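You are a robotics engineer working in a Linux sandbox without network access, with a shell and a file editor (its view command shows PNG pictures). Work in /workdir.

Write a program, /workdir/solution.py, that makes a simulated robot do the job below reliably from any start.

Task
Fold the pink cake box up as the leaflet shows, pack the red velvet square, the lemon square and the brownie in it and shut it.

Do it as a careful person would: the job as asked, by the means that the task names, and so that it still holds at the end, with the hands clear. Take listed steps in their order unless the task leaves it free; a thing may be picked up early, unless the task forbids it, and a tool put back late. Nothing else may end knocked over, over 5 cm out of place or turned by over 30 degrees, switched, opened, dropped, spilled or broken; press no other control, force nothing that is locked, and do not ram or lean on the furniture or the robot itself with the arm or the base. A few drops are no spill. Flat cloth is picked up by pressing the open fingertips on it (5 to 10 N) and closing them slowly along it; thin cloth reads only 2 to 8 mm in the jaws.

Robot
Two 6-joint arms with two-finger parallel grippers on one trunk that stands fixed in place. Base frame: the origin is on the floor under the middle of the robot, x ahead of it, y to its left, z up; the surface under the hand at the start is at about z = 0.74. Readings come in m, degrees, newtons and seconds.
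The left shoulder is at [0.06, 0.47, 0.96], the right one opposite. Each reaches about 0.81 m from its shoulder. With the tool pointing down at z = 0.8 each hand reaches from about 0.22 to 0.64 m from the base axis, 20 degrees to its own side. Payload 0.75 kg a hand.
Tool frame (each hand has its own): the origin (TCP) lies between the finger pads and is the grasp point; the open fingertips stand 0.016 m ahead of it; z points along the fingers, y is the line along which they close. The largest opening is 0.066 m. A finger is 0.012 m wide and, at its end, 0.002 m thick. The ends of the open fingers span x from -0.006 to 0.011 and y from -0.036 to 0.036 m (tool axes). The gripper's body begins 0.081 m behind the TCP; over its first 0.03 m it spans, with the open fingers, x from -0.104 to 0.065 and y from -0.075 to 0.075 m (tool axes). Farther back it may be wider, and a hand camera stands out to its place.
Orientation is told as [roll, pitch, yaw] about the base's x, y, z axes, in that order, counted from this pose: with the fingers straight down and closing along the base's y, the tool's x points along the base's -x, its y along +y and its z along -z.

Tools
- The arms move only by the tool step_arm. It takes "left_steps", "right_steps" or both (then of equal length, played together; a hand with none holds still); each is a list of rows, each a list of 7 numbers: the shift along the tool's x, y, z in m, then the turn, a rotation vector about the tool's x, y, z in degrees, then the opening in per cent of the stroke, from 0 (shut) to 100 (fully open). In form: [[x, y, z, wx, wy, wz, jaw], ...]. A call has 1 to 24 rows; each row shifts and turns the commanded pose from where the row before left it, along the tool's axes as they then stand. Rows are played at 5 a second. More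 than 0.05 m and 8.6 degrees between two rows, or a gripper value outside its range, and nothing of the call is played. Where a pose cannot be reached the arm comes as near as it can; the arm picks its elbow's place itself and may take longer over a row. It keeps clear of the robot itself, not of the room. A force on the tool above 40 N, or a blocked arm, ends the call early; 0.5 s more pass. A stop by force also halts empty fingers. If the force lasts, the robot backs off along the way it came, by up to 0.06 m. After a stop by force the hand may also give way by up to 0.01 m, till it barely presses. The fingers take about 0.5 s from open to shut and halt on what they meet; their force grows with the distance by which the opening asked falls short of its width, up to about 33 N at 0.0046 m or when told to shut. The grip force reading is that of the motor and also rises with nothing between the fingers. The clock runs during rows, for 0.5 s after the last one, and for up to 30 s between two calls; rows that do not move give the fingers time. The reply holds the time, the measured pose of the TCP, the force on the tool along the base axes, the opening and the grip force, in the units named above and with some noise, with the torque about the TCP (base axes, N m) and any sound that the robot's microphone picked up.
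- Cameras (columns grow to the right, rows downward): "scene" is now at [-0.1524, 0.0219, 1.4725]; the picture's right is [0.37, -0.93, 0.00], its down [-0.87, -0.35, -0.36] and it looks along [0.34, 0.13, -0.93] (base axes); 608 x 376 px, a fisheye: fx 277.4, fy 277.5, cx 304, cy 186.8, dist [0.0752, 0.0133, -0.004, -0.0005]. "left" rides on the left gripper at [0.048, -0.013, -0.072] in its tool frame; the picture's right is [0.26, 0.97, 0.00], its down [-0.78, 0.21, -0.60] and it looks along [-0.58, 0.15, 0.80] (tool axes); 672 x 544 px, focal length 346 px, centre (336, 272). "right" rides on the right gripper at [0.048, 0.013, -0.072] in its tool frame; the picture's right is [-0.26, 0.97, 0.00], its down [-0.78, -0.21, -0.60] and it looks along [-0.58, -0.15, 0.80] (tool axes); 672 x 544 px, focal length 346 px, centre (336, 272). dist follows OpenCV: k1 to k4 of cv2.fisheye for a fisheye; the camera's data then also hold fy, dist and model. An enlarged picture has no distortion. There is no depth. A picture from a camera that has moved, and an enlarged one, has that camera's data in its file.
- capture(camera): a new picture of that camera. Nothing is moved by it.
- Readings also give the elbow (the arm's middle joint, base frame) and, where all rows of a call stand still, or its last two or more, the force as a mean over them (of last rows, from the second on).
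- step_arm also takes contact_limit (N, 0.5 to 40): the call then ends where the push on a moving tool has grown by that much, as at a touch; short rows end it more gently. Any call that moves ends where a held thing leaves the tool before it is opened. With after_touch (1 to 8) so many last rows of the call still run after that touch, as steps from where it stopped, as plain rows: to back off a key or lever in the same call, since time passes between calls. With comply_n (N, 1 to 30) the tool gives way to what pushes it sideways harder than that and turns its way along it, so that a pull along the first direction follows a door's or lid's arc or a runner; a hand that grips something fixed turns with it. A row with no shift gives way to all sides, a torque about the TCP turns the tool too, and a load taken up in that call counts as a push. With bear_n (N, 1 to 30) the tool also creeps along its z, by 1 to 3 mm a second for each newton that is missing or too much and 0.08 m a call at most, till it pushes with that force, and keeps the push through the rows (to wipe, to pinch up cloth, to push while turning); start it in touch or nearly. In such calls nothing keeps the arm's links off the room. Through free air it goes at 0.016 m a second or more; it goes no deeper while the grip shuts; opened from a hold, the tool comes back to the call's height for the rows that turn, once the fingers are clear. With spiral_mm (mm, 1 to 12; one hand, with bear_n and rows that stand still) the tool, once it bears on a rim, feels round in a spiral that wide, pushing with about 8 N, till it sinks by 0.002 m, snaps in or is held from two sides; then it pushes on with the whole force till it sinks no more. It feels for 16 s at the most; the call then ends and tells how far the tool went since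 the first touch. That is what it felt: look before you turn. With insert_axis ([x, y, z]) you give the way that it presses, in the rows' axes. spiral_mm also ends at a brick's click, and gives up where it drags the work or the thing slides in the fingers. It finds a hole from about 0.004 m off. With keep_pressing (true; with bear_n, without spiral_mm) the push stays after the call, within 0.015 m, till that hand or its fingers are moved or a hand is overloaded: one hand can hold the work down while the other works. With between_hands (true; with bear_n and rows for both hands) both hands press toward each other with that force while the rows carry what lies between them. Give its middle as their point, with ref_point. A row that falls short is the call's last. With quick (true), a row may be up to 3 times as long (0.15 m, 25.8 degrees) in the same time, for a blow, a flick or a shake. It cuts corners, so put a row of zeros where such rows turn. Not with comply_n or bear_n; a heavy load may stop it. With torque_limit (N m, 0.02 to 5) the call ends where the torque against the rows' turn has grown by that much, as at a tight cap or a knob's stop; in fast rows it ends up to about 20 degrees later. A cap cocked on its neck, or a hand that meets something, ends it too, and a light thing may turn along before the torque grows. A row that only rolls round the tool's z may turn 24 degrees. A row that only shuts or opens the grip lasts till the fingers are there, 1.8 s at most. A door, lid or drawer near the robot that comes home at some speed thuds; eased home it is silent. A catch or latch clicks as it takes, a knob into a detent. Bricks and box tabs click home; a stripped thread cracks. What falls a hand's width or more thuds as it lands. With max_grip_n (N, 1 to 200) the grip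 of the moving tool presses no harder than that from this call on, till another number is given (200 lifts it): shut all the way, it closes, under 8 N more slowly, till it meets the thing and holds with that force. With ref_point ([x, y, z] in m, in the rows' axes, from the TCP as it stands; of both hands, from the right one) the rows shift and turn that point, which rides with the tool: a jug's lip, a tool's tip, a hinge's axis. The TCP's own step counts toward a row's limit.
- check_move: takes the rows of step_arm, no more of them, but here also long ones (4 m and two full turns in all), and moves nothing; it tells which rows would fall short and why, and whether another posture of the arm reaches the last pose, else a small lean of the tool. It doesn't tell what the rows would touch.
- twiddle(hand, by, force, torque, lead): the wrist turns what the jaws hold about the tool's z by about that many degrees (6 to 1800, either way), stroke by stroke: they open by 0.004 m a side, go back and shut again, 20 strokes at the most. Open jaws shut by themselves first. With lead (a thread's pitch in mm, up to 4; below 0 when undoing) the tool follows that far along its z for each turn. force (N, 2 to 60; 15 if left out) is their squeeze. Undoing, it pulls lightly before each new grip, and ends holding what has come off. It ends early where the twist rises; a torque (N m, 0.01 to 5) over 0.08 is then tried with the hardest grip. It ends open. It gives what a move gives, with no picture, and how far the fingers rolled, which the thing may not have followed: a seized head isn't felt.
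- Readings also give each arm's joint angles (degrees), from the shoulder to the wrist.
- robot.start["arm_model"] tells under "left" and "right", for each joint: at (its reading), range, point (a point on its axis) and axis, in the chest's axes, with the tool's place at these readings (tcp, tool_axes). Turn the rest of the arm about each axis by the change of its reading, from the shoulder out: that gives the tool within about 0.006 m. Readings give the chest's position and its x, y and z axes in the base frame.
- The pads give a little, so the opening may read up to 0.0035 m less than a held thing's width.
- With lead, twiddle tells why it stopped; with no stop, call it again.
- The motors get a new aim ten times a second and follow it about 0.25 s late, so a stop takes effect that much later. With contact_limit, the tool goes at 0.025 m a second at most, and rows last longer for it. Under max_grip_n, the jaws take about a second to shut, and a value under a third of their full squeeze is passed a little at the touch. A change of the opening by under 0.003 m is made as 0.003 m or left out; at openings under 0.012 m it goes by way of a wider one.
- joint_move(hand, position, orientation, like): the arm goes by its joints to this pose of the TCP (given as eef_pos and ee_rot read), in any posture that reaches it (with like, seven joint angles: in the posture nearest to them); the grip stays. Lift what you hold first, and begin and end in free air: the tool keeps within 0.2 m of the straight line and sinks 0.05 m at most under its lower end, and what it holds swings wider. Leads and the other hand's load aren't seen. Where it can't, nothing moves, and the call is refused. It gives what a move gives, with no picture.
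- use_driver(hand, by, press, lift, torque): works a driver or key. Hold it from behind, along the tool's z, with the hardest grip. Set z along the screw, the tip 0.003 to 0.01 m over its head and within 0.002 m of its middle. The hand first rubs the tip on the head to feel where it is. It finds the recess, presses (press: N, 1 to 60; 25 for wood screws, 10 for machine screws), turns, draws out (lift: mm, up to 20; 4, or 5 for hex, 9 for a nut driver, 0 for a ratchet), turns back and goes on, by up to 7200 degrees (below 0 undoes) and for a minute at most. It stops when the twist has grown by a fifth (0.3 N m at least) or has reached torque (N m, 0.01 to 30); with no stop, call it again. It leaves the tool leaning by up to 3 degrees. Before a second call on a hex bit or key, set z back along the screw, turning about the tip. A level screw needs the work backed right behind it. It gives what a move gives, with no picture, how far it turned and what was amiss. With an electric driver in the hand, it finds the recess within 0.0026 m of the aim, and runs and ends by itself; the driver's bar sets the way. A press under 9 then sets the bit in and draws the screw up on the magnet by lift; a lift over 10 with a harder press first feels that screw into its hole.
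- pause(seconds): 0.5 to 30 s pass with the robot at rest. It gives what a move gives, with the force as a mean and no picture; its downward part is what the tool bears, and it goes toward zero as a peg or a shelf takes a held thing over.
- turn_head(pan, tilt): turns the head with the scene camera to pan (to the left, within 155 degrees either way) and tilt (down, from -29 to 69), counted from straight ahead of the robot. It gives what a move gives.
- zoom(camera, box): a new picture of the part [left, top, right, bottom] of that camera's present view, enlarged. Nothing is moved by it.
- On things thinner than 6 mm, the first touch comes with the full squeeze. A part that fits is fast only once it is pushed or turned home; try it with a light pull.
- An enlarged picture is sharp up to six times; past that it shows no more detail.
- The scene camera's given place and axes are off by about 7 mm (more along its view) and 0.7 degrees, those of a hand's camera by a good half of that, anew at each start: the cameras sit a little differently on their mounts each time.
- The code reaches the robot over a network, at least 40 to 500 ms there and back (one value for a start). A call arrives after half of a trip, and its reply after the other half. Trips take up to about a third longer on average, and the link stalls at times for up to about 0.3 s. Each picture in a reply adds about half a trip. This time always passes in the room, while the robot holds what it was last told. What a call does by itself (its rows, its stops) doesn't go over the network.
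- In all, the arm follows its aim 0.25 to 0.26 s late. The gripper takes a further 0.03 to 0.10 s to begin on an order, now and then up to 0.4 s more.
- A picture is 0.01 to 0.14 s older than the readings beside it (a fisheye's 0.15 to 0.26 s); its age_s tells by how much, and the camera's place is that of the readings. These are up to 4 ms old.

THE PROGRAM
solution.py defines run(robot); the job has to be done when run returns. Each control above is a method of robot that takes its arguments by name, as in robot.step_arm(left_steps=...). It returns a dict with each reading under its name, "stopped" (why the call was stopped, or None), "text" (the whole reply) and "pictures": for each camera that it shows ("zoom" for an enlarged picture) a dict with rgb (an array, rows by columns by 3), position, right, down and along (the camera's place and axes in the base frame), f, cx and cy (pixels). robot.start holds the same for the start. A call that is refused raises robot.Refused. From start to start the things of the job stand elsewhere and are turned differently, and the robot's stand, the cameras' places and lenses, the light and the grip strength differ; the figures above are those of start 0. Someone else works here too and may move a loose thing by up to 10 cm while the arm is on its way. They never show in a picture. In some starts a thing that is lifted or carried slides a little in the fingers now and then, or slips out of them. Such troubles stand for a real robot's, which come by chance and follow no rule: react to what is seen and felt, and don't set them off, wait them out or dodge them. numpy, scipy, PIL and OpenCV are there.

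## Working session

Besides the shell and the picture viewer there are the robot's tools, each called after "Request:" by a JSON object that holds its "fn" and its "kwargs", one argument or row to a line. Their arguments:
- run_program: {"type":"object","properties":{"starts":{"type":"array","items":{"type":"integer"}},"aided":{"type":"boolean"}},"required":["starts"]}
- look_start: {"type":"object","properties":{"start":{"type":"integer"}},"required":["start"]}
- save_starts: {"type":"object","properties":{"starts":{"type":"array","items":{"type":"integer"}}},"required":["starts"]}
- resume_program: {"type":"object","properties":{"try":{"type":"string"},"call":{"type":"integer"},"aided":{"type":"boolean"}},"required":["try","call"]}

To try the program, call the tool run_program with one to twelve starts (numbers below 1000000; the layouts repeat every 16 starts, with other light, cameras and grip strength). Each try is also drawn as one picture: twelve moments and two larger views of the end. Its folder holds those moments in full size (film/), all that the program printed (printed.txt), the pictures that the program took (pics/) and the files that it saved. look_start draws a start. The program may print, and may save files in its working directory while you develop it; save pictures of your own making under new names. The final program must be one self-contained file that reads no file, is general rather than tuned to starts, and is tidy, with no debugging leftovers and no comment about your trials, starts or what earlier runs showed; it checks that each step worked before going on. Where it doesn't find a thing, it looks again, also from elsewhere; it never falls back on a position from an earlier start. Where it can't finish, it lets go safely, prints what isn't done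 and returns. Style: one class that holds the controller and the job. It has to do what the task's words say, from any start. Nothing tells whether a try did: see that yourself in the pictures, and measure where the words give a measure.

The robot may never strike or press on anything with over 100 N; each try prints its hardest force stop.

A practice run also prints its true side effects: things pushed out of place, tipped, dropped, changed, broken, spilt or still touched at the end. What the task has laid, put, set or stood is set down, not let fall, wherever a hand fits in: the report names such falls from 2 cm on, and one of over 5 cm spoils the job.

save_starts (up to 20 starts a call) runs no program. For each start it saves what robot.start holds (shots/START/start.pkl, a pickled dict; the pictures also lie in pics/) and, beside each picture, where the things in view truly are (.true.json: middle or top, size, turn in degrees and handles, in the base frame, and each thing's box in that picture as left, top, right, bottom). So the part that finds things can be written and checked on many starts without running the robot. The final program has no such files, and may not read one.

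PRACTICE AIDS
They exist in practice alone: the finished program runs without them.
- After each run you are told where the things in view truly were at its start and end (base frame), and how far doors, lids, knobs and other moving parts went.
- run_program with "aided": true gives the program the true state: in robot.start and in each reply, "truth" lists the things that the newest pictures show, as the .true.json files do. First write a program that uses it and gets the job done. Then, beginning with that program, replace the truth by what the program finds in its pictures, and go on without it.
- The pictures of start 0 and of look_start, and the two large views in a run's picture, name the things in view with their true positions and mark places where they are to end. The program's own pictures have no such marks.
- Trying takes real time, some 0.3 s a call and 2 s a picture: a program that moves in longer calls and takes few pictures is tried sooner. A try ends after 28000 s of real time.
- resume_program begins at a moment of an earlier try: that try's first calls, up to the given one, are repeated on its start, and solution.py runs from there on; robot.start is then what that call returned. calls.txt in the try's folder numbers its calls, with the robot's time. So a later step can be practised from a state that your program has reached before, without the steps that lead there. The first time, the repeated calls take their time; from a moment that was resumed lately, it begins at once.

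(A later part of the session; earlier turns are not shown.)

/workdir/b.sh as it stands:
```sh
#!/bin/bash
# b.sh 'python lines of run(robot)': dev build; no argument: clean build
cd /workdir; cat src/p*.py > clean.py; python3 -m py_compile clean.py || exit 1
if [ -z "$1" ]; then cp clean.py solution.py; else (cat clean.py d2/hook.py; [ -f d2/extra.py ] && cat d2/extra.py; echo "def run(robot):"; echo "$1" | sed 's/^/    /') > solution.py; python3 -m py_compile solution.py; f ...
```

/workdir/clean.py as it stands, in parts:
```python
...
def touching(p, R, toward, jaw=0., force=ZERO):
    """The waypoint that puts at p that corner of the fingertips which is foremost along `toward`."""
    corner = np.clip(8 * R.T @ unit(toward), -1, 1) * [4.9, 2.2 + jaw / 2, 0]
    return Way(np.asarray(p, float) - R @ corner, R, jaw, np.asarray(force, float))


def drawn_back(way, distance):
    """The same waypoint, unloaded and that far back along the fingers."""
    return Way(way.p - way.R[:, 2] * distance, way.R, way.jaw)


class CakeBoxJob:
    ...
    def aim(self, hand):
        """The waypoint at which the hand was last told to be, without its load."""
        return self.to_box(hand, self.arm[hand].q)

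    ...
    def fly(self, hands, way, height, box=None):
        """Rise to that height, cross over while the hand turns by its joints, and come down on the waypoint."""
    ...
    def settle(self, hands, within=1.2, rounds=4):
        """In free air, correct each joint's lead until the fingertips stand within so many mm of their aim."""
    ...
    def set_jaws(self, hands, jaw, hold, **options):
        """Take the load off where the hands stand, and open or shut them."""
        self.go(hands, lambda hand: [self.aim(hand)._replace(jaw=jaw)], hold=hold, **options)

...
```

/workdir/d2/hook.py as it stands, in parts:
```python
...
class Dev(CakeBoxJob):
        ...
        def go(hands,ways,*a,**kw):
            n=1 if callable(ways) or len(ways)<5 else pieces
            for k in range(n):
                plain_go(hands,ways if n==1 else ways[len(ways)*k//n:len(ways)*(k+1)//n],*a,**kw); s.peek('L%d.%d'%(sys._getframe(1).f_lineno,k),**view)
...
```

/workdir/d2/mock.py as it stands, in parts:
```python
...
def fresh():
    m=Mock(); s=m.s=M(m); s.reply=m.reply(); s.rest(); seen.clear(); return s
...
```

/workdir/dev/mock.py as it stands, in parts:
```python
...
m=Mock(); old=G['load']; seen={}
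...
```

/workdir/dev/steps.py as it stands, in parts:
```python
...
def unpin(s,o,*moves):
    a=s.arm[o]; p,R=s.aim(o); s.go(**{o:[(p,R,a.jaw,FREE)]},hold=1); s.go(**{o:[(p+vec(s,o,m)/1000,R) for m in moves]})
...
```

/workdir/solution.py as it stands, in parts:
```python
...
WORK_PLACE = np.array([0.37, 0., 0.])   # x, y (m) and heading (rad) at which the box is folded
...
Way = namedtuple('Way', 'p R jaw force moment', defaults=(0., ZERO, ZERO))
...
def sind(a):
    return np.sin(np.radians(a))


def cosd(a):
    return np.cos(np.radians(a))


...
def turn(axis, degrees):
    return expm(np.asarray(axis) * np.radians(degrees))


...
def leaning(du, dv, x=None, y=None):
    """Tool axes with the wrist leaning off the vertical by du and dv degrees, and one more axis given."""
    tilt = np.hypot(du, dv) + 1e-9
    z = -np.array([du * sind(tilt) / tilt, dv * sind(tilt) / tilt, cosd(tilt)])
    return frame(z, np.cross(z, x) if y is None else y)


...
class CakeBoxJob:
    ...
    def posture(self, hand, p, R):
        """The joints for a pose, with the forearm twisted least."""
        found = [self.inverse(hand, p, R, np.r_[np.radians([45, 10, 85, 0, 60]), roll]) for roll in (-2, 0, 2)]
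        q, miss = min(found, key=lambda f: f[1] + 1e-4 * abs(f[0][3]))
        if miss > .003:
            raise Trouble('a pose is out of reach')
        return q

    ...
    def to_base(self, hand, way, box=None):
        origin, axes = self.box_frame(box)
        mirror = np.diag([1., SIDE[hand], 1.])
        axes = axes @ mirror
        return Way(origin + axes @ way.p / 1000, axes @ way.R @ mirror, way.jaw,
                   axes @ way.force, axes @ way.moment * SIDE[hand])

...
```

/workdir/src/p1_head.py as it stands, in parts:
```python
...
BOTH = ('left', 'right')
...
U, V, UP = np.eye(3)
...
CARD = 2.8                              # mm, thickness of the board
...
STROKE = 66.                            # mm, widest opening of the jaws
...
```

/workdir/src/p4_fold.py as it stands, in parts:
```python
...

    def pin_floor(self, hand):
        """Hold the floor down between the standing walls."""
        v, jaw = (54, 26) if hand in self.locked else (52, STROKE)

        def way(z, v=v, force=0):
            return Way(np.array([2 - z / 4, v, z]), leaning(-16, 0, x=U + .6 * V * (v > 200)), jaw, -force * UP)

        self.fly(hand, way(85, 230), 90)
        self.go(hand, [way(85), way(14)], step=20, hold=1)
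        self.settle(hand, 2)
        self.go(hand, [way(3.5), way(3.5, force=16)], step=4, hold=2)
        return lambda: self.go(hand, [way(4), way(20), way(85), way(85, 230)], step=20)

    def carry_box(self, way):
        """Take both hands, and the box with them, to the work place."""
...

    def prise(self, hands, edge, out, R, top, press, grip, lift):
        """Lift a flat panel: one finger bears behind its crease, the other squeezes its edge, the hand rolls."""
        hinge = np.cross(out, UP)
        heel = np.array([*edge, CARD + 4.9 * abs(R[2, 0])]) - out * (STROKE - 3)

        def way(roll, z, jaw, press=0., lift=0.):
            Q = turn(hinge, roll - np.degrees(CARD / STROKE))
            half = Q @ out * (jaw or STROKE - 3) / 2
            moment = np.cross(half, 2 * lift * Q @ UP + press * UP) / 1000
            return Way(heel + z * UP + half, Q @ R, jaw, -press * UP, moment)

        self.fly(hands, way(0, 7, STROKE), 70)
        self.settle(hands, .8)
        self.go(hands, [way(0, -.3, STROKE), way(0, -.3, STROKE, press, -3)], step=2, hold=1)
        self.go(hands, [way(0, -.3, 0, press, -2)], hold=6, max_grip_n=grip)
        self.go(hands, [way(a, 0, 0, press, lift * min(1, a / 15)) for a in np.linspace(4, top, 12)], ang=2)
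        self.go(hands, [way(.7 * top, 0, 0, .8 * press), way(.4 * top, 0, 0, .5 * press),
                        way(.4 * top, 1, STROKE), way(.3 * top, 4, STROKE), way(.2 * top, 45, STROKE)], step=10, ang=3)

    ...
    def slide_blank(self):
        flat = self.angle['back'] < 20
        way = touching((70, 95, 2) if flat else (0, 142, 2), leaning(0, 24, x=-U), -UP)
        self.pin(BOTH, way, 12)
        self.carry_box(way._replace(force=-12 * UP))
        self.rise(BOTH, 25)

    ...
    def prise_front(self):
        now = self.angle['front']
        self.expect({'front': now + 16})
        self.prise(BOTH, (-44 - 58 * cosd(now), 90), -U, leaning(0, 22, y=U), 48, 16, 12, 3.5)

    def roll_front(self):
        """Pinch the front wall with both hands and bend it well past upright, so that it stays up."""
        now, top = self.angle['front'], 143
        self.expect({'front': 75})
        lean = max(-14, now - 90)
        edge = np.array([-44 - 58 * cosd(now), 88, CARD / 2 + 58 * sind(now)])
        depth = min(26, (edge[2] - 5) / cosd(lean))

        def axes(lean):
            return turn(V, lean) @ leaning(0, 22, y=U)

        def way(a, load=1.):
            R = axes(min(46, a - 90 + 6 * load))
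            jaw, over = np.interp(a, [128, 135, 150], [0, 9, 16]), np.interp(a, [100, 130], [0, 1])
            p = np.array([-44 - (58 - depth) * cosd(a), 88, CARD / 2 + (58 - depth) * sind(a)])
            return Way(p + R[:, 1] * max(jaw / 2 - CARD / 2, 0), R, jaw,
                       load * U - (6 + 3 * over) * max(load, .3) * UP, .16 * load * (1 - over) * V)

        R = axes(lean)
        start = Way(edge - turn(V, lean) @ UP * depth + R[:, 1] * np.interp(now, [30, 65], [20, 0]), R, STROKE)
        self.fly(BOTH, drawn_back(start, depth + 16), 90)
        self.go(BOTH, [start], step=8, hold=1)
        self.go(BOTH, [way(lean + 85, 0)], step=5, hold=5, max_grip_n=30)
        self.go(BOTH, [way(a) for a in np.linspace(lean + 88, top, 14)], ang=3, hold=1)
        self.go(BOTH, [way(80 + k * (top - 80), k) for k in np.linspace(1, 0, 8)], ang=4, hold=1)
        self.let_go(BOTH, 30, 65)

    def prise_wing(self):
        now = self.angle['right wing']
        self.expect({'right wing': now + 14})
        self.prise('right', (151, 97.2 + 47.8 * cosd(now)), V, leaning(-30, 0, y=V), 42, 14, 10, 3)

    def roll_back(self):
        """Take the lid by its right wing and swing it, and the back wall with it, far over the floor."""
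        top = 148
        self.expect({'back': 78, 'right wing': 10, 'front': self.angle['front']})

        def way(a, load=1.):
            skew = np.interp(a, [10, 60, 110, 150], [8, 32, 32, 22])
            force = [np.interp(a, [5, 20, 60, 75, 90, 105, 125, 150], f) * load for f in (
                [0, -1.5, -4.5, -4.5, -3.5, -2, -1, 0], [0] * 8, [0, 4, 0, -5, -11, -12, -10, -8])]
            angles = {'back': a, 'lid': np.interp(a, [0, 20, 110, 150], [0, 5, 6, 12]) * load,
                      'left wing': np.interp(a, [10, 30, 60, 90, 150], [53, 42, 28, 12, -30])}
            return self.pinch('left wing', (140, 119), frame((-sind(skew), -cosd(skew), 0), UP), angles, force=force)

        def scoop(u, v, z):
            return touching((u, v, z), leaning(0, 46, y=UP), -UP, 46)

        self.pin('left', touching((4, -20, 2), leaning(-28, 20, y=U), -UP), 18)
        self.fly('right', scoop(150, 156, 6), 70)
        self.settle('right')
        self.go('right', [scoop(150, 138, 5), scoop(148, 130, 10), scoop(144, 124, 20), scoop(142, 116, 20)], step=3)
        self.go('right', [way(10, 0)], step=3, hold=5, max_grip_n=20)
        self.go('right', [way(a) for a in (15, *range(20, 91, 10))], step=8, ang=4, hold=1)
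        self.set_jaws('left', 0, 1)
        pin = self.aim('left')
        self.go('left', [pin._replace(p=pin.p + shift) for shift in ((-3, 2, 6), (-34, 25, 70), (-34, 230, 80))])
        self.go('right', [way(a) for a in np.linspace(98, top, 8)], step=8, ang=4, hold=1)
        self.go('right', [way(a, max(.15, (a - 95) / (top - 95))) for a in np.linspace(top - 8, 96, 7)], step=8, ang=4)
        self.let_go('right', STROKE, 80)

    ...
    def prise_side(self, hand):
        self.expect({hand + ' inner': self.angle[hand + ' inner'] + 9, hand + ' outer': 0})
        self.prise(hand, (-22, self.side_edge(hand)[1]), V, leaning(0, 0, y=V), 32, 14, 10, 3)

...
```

```bash
cd /workdir && cat > /tmp/a.py <<'E'
__name__='x'; exec(open('/workdir/d2/mock.py').read())
s=fresh()
def J(way,h='left'):
    g=s.to_base(h,way)
    try: return np.degrees(s.posture(h,g.p,g.R)).round().astype(int)
    except Trouble: return 'X'
for Vv,L in((88,22),(97,17),(100,14)):
    print(Vv,L,[J(Way(np.array([-55,Vv,32.]),turn(V,l)@leaning(0,L,y=U)))[3:] for l in(-14,-8,0,10)])
for dx in(0,15):
  s.box=WORK_PLACE+[dx/1000,0,0]
  for side in(-30,-36,-42):
    print(dx,side,[J(Way(np.array([151,82+31*cosd(a),5+31*sind(a)]),turn(U,a)@leaning(side,0,y=V)))  for a in(0,28,35,42)])
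s.box=WORK_PLACE.copy()
print([J(Way(np.array([-22,165+31*cosd(a),5+31*sind(a)]),turn(U,a)@leaning(0,0,y=-V))) for a in(0,16,32)])
E
python3 /tmp/a.py; grep -n "prise(s" runs/037_start7/solution.py runs/036_start7/solution.py | cut -c1-220
```

```text
88 22 [array([  7,  12, -43]), array([ 22,  19, -58]), array([ 30,  28, -65]), array([ 35,  40, -68])]
97 17 [array([ -6,  18, -30]), array([  9,  23, -45]), array([ 20,  32, -55]), array([ 28,  44, -61])]
100 14 [array([-11,  22, -25]), array([  4,  27, -39]), array([ 15,  35, -50]), array([ 23,  46, -57])]
0 -30 [array([ 45,  49,  79, -36,  37,  72]), array([ 52,  64,  49, -42,  74,  59]), 'X', 'X']
0 -36 [array([ 47,  48,  83, -51,  34,  86]), array([ 53,  61,  57, -49,  68,  65]), array([ 54,  66,  48, -50,  76,  60]), 'X']
0 -42 [array([ 48,  48,  86, -66,  33, 102]), array([ 54,  59,  64, -57,  63,  73]), array([ 55,  63,  56, -57,  71,  67]), 'X']
15 -30 [array([ 44,  50,  75, -35,  38,  69]), array([ 50,  66,  43, -42,  75,  56]), 'X', 'X']
15 -36 [array([ 45,  50,  79, -48,  34,  82]), array([ 52,  63,  52, -48,  69,  63]), 'X', 'X']
15 -42 [array([ 47,  50,  83, -64,  33,  98]), array([ 53,  61,  60, -56,  64,  70]), array([ 54,  65,  52, -57,  71,  64]), 'X']
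[array([  44,   30,  110,    0,   40, -136]), array([  50,   36,   98,  -12,   59, -123]), array([  54,   44,   84,  -19,   79, -118])]
runs/037_start7/solution.py:268:def prise(s,h,edge,w,span,top,side=0,flip=1,N=18,grip=14,lift=6,show=None):
runs/037_start7/solution.py:446:    prise(s,h,(-22,227.6),(0,1),57,32,side=-16,flip=1); sh('prise'); mark(s,'p')
runs/036_start7/solution.py:268:def prise(s,h,edge,w,span,top,side=0,flip=1,N=18,grip=14,lift=6,show=None):
```

```bash
cd /workdir && cat > d2/ed.py <<'E'
"""ed(file_prefix, old, new): exact single replacement in src"""
import glob
def ed(p,a,b,n=1):
    f=glob.glob('/workdir/src/%s*'%p)[0] if not p.startswith('/') else p; s=open(f).read()
    assert s.count(a)>=1 and (n==0 or s.count(a)==n),(p,s.count(a),a[:70]); open(f,'w').write(s.replace(a,b))
def redef(p,name,new):
    """replace a whole method or function"""
    import re
    f=glob.glob('/workdir/src/%s*'%p)[0]; s=open(f).read(); m=re.search(r'^( *)def %s\(.*?(?=^\1(def |class |# ---|@)|^[A-Z]|\Z)'%name,s,re.S|re.M); ind=m.group(1)
    open(f,'w').write(s[:m.start()]+(new.strip('\n')+('\n\n' if ind else '\n\n\n') if new.strip() else '')+s[m.end():])
E
python3 - <<'E'
exec(open('/workdir/d2/ed.py').read())
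ed('p4','def prise(self, hands, edge, out, R, top, press, grip, lift):','def prise(self, hands, edge, out, R, span, top, press, grip, lift):')
ed('p4','- out * (STROKE - 3)','- out * (span - 3)')
ed('p4','np.degrees(CARD / STROKE))','np.degrees(CARD / span))')
ed('p4','(jaw or STROKE - 3)','(jaw or span - 3)')
ed('p4','way(0, 7, STROKE), 70)','way(0, 7, span), 70)')
ed('p4','[way(0, -.3, STROKE), way(0, -.3, STROKE, press, -3)]','[way(0, -.3, span), way(0, -.3, span, press, -3)]')
ed('p4','way(.4 * top, 1, STROKE), way','way(.4 * top, 1, span), way')
ed('p4','cosd(now), 90), -U, leaning(0, 22, y=U), 48, 16, 12, 3.5)','cosd(now), 95), -U, leaning(0, 18, y=U), STROKE, 48, 16, 12, 3.5)')
ed('p4','cosd(now), 88, CARD','cosd(now), 96, CARD'); ed('p4','cosd(a), 88, CARD','cosd(a), 96, CARD'); ed('p4','@ leaning(0, 22, y=U)','@ leaning(0, 17, y=U)')
ed('p4','leaning(-30, 0, y=V), 42, 14, 10, 3)','leaning(-34, 0, y=V), 59, 30, 14, 10, 3)'); ed('p4',"'right wing': now + 14","'right wing': now + 8")
ed('p4','V, leaning(0, 0, y=V), 32, 14, 10, 3)','V, leaning(-16, 0, y=V), 59, 32, 18, 14, 6)')
redef('p4','pin_floor','''
    def pin_floor(self, hand, u=2, v=52, lean=-16):
        """Hold the floor down with both fingertips; return the call that takes the hand away again."""
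        jaw = 26 if hand in self.locked else STROKE

        def way(z, v=v, force=0):
            R = leaning(lean, 0, x=U + .6 * V * (v > 200))
            return Way(np.array([u - z / 4, v, z]), R, jaw, -force * UP)

        self.fly(hand, way(85, 230), 90)
        self.go(hand, [way(85), way(14)], step=20, hold=1)
        self.settle(hand, 2)
        self.go(hand, [way(3.5), way(3.5, force=16)], step=4, hold=2)
        return lambda: self.go(hand, [way(4), way(20), way(85), way(85, 230)], step=20)
''')
ed('p4',"self.pin('left', touching((4, -20, 2), leaning(-28, 20, y=U), -UP), 18)","unpin = self.pin_floor('left', -2, -10, -20)")
ed('p4','''        self.set_jaws('left', 0, 1)
        pin = self.aim('left')
        self.go('left', [pin._replace(p=pin.p + shift) for shift in ((-3, 2, 6), (-34, 25, 70), (-34, 230, 80))])
''','        unpin()\n')
redef('p4','pin','')
ed('p4','''        self.pin(BOTH, way, 12)
        self.carry_box(way._replace(force=-12 * UP))
''','''        self.fly(BOTH, drawn_back(way, 14), 100)
        self.settle(BOTH, 2)
        self.go(BOTH, [way, way._replace(force=-12 * UP)], step=4, hold=2)
        self.carry_box(way._replace(force=-12 * UP))
''')
E
./b.sh; python3 d2/mock.py slide_blank prise_front roll_front prise_wing roll_back prise_side; python3 d2/mock.py -48 -63 39 slide_blank; python3 d2/mock.py -23 11 -24 slide_blank
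```

```text
   roll_back:904 R limit5 5
rows 912
   slide_blank:830 fly L platform -29
   slide_blank:832 L platform -37
   slide_blank:833 carry_box L platform -33, L j4 8
rows 187
   slide_blank:830 fly R j4 9
   slide_blank:832 R j4 8
   slide_blank:833 carry_box L L wing 0, R j4 9
rows 137
```

```bash
cd /workdir && ls && wc -l src/*.py && cat b.sh && cat d2/hook.py && cat d2/ed.py
```

```text
__pycache__
b.sh
clean.py
d2
dev
mk.sh
mont.py
pics
runs
shots
solution.py
src
start0
zs.sh
  310 src/p1_head.py
  257 src/p2_arm.py
  195 src/p3_eyes.py
  356 src/p4_fold.py
    8 src/p5_cakes.py
  124 src/p6_job.py
 1250 total
#!/bin/bash
# b.sh 'python lines of run(robot)': dev build; no argument: clean build
cd /workdir; cat src/p*.py > clean.py; python3 -m py_compile clean.py || exit 1
if [ -z "$1" ]; then cp clean.py solution.py; else (cat clean.py d2/hook.py; [ -f d2/extra.py ] && cat d2/extra.py; echo "def run(robot):"; echo "$1" | sed 's/^/    /') > solution.py; python3 -m py_compile solution.py; fi

# ======================================================================= dev hook
import pickle, time, glob, os
np.set_printoptions(precision=1,suppress=True,linewidth=200)
MOCK=False
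def short(n):
    w=n.replace('pink cake box','').split()
    if not w: return 'base'
    if w[0] in BOTH: return w[0]+' '+{'front':'front ear','back':'back ear','lid':'wing','outer':'outer','wall':'top','inner':'inner'}[w[1]]
    return {'tuck':'flap'}.get(w[0],w[0])
def abbr(n): return n.replace('left ','L').replace('right ','R').replace('front ear','fe').replace('back ear','be').replace('outer','o').replace('inner','i').replace('top','t').replace('wing','w').replace('front','F').replace('back','B').replace('flap','fl')
def parts(truth): return {short(t['name']):t for t in truth or [] if t['name'].startswith('pink') and 'inside' not in t['name']}
def true_angles(T):
    A={n:t['now'] for n,t in T.items() if 'now' in t}
    if 'base' not in T: return A
    y=np.radians(T['base']['yaw']+90)
    def el(k,sg):
        X=[np.array(T[g+k]['axis'])*m*sg for g,m in(('left ',1),('right ',-1)) if g+k in T]
        if X: x=np.mean(X,0); return (np.degrees(np.arctan2(x[2],sg*(x[0]*np.cos(y)+x[1]*np.sin(y))))+60)%360-60
    for n,a in(('back',el('back ear',1)),('front',el('front ear',-1))):
        if n not in A and a is not None: A[n]=a
    a=el('wing',1)
    if 'lid' not in A and a is not None and 'back' in A: A['lid']=a-A['back']
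    return A
def true_box(T):
    A=panel_poses(true_angles(T)); M=[[0,0]]; X=[T['base']['centre'][:2]]
    for n,t in T.items():
        par=PANELS[n].parent
        if 'pivot' in t and (par=='base' or n.endswith('ear')):
            p=PANELS[n].pivot.copy()
            if n.endswith('ear'): p[0]=73.25*np.sign(PANELS[n].shape[0][0])
            M.append((A[par][0]@p+A[par][1])[:2]/1000); X.append(t['pivot'][:2])
    M=np.array(M)@[1,1j]; X=np.array(X)@[1,1j]; a=np.angle(((X-X.mean())*(M-M.mean()).conj()).sum()) if len(M)>2 else np.radians(T['base']['yaw']+90); c=X.mean()-M.mean()*np.exp(1j*a)
    return np.array([c.real,c.imag,a])
class Spy:
    def __init__(c,r,n=0): c.r=r; c.n=n; c.start=r.start; c.Refused=r.Refused; c.truth=r.start.get('truth'); c.log=[]; c.note=''
    def __getattr__(c,k):
        def f(**kw):
            c.n+=1; r=getattr(c.r,k)(**kw)
            if r.get('pictures'): c.truth=r.get('truth'); c.pic=list(r['pictures'].values())[0]
            if r.get('heard'): c.note+=' <%s>'%r['heard'][:20]
            if r.get('stopped'): c.note+=' STOP#%d(%s)'%(c.n,r['stopped'][:28])
            if k=='step_arm': c.log.append((c.n,{x:r[x] for x in r if x.endswith(('force','opening','eef_pos'))}))
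            return r
        return f
class Dev(CakeBoxJob):
    off=None; prev={}; tag=''; shown=False; tries=0
    def keep(s,name,**kw): pickle.dump(dict(pic=s.robot.pic,truth=s.robot.truth,**kw),open('%s%03d.pk'%(name,s.robot.n),'wb'))
    def state(s): return {k:v for k,v in vars(s).items() if k not in('robot','reply') and not callable(v)}
    def mark(s):
        if not MOCK: pickle.dump(plain(dict(s.state(),calls=s.robot.n)),open('s%03d.pkl'%s.robot.n,'wb'))
    def track(s,view):
        t=time.process_time(); before=plain(dict(box=s.box,angle=s.angle,expected=s.expected,head=s.head,locked=s.locked)); x,m=super().track(view); s.keep('v',before=before,tag=s.tag)
        A=dict(zip(HINGES,x[3:])); T=parts(s.robot.truth); TA=true_angles(T); pose='%d,%d,%.0f'%(*((x[:2]-WORK_PLACE[:2])*1e3).round(),np.degrees(x[2]))
        if 'base' in T:
            d=x[:3]-true_box(T)
            if s.off is None: s.off=d; pose+=' off%s'%(d*[1e3,1e3,57.3])
            e=(d-s.off)*[1e3,1e3,57.3]
            if np.abs(e*[1,1,3]).max()>2: pose+=' ERR%s'%e
            if T['base']['tilt']>1: pose+=' TILT%d'%T['base']['tilt']
        show=[n for n in HINGES if n in s.expected and abs(A[n]-s.angle[n])>2 or abs(TA.get(n,A[n])-s.prev.get(n,0))>5]
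        print('#%d'%s.robot.n,s.tag+s.robot.note,'|',' '.join('%s%d'%(abbr(n),round(A[n]))+('' if n not in TA and not T else '?' if n not in TA else '(%d)'%round(TA[n]) if abs(TA[n]-A[n])>3 else '') for n in show),'|',pose,'m%.0f'%(m*1e3) if m>.004 else '')
        s.prev=dict(s.prev,**{n:TA.get(n,A[n]) for n in show}); s.robot.note=''; return x,m
    def attempt(s,action,*a):
        s.tag=action.__name__+''.join(' '+str(x)[0] for x in a); s.tries+=1
        if s.tries>getattr(s,'limit',99): raise Trouble('dev limit')
        super().attempt(action,*a); s.mark()
    def peek(s,tag='',at=(0,0,40),half=64):
        if MOCK: return
        o,R=s.box_frame(); s.head_view(o+R@np.array(at)/1000,half); T=parts(s.robot.truth); TA=true_angles(T); P=getattr(s,'pk',s.prev)
        s.pk=dict(P,**{n:a for n,a in TA.items() if abs(a-P.get(n,0))>1.5}); pose=''
        if 'base' in T: pose='d%d,%d,%d t%d'%(*((true_box(T)+s.off-s.box)*[1e3,1e3,57.3]).round(),T['base']['tilt'])
        print('  ',tag,s.robot.note,'|',*['%s%d'%(abbr(n),round(a)) for n,a in TA.items() if abs(a-P.get(n,0))>1.5],'|',pose,*[h[0]+'%d,%d,%d'%tuple((s.to_box(h,s.joints(h)).p-s.aim(h).p).round())+' F%d,%d,%d'%tuple(s.reply[h+'_ft_force'])+' o%.0f'%s.opening(h) for h in BOTH if s.aim(h).p[1]<330]); s.robot.note=''
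    def watch(s,name,pieces=1,**view):
        """peek after every go() of that primitive"""
        f=getattr(s,name); plain_go=s.go
        def go(hands,ways,*a,**kw):
            n=1 if callable(ways) or len(ways)<5 else pieces
            for k in range(n):
                plain_go(hands,ways if n==1 else ways[len(ways)*k//n:len(ways)*(k+1)//n],*a,**kw); s.peek('L%d.%d'%(sys._getframe(1).f_lineno,k),**view)
        def g(*a):
            s.go=go
            try: return f(*a)
            finally: del s.go
        g.__name__=name; setattr(s,name,g)
import sys
def plain(x):
    if isinstance(x,Camera): return ('CAM',*x)
    if isinstance(x,SimpleNamespace): return SimpleNamespace(**plain(vars(x)))
    if isinstance(x,dict): return {k:plain(v) for k,v in x.items()}
    if type(x) in(tuple,list): return type(x)(plain(v) for v in x)
    return x
def unplain(x):
    if type(x)==tuple and len(x)==5 and isinstance(x[0],str) and x[0]=='CAM': return Camera(*x[1:])
    if isinstance(x,SimpleNamespace): return SimpleNamespace(**unplain(vars(x)))
    if isinstance(x,dict): return {k:unplain(v) for k,v in x.items()}
    if type(x) in(tuple,list): return type(x)(unplain(v) for v in x)
    return x
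def begin(robot,resume=None):
    s=Dev(Spy(robot))
    if resume:
        run_,n=resume.split('/'); S=unplain(pickle.load(open(glob.glob('/workdir/runs/%s_*/s%03d.pkl'%(run_,int(n)))[0],'rb'))); s.robot.n=S.pop('calls'); S.pop('limit',0); vars(s).update(S); s.tries=0
    return s
def play(s,first=None,last=None):
    steps=s.steps(); names=[f.__name__ for f in steps]; t=time.time()
    try:
        for f in steps[names.index(first) if first else 0:names.index(last)+1 if last else None]: f(); s.mark()
    except Trouble as e: print('NOT DONE:',e,s.robot.note)
    finally: print('end #%d sim %ds real %ds cpu %ds'%(s.robot.n,s.reply['time'],time.time()-t,time.process_time())); MOCK or pickle.dump(s.robot.log,open('log.pk','wb'))
"""ed(file_prefix, old, new): exact single replacement in src"""
import glob
def ed(p,a,b,n=1):
    f=glob.glob('/workdir/src/%s*'%p)[0] if not p.startswith('/') else p; s=open(f).read()
    assert s.count(a)>=1 and (n==0 or s.count(a)==n),(p,s.count(a),a[:70]); open(f,'w').write(s.replace(a,b))
def redef(p,name,new):
    """replace a whole method or function"""
    import re
    f=glob.glob('/workdir/src/%s*'%p)[0]; s=open(f).read(); m=re.search(r'^( *)def %s\(.*?(?=^\1(def |class |# ---|@)|^[A-Z]|\Z)'%name,s,re.S|re.M); ind=m.group(1)
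    open(f,'w').write(s[:m.start()]+(new.strip('\n')+('\n\n' if ind else '\n\n\n') if new.strip() else '')+s[m.end():])
```

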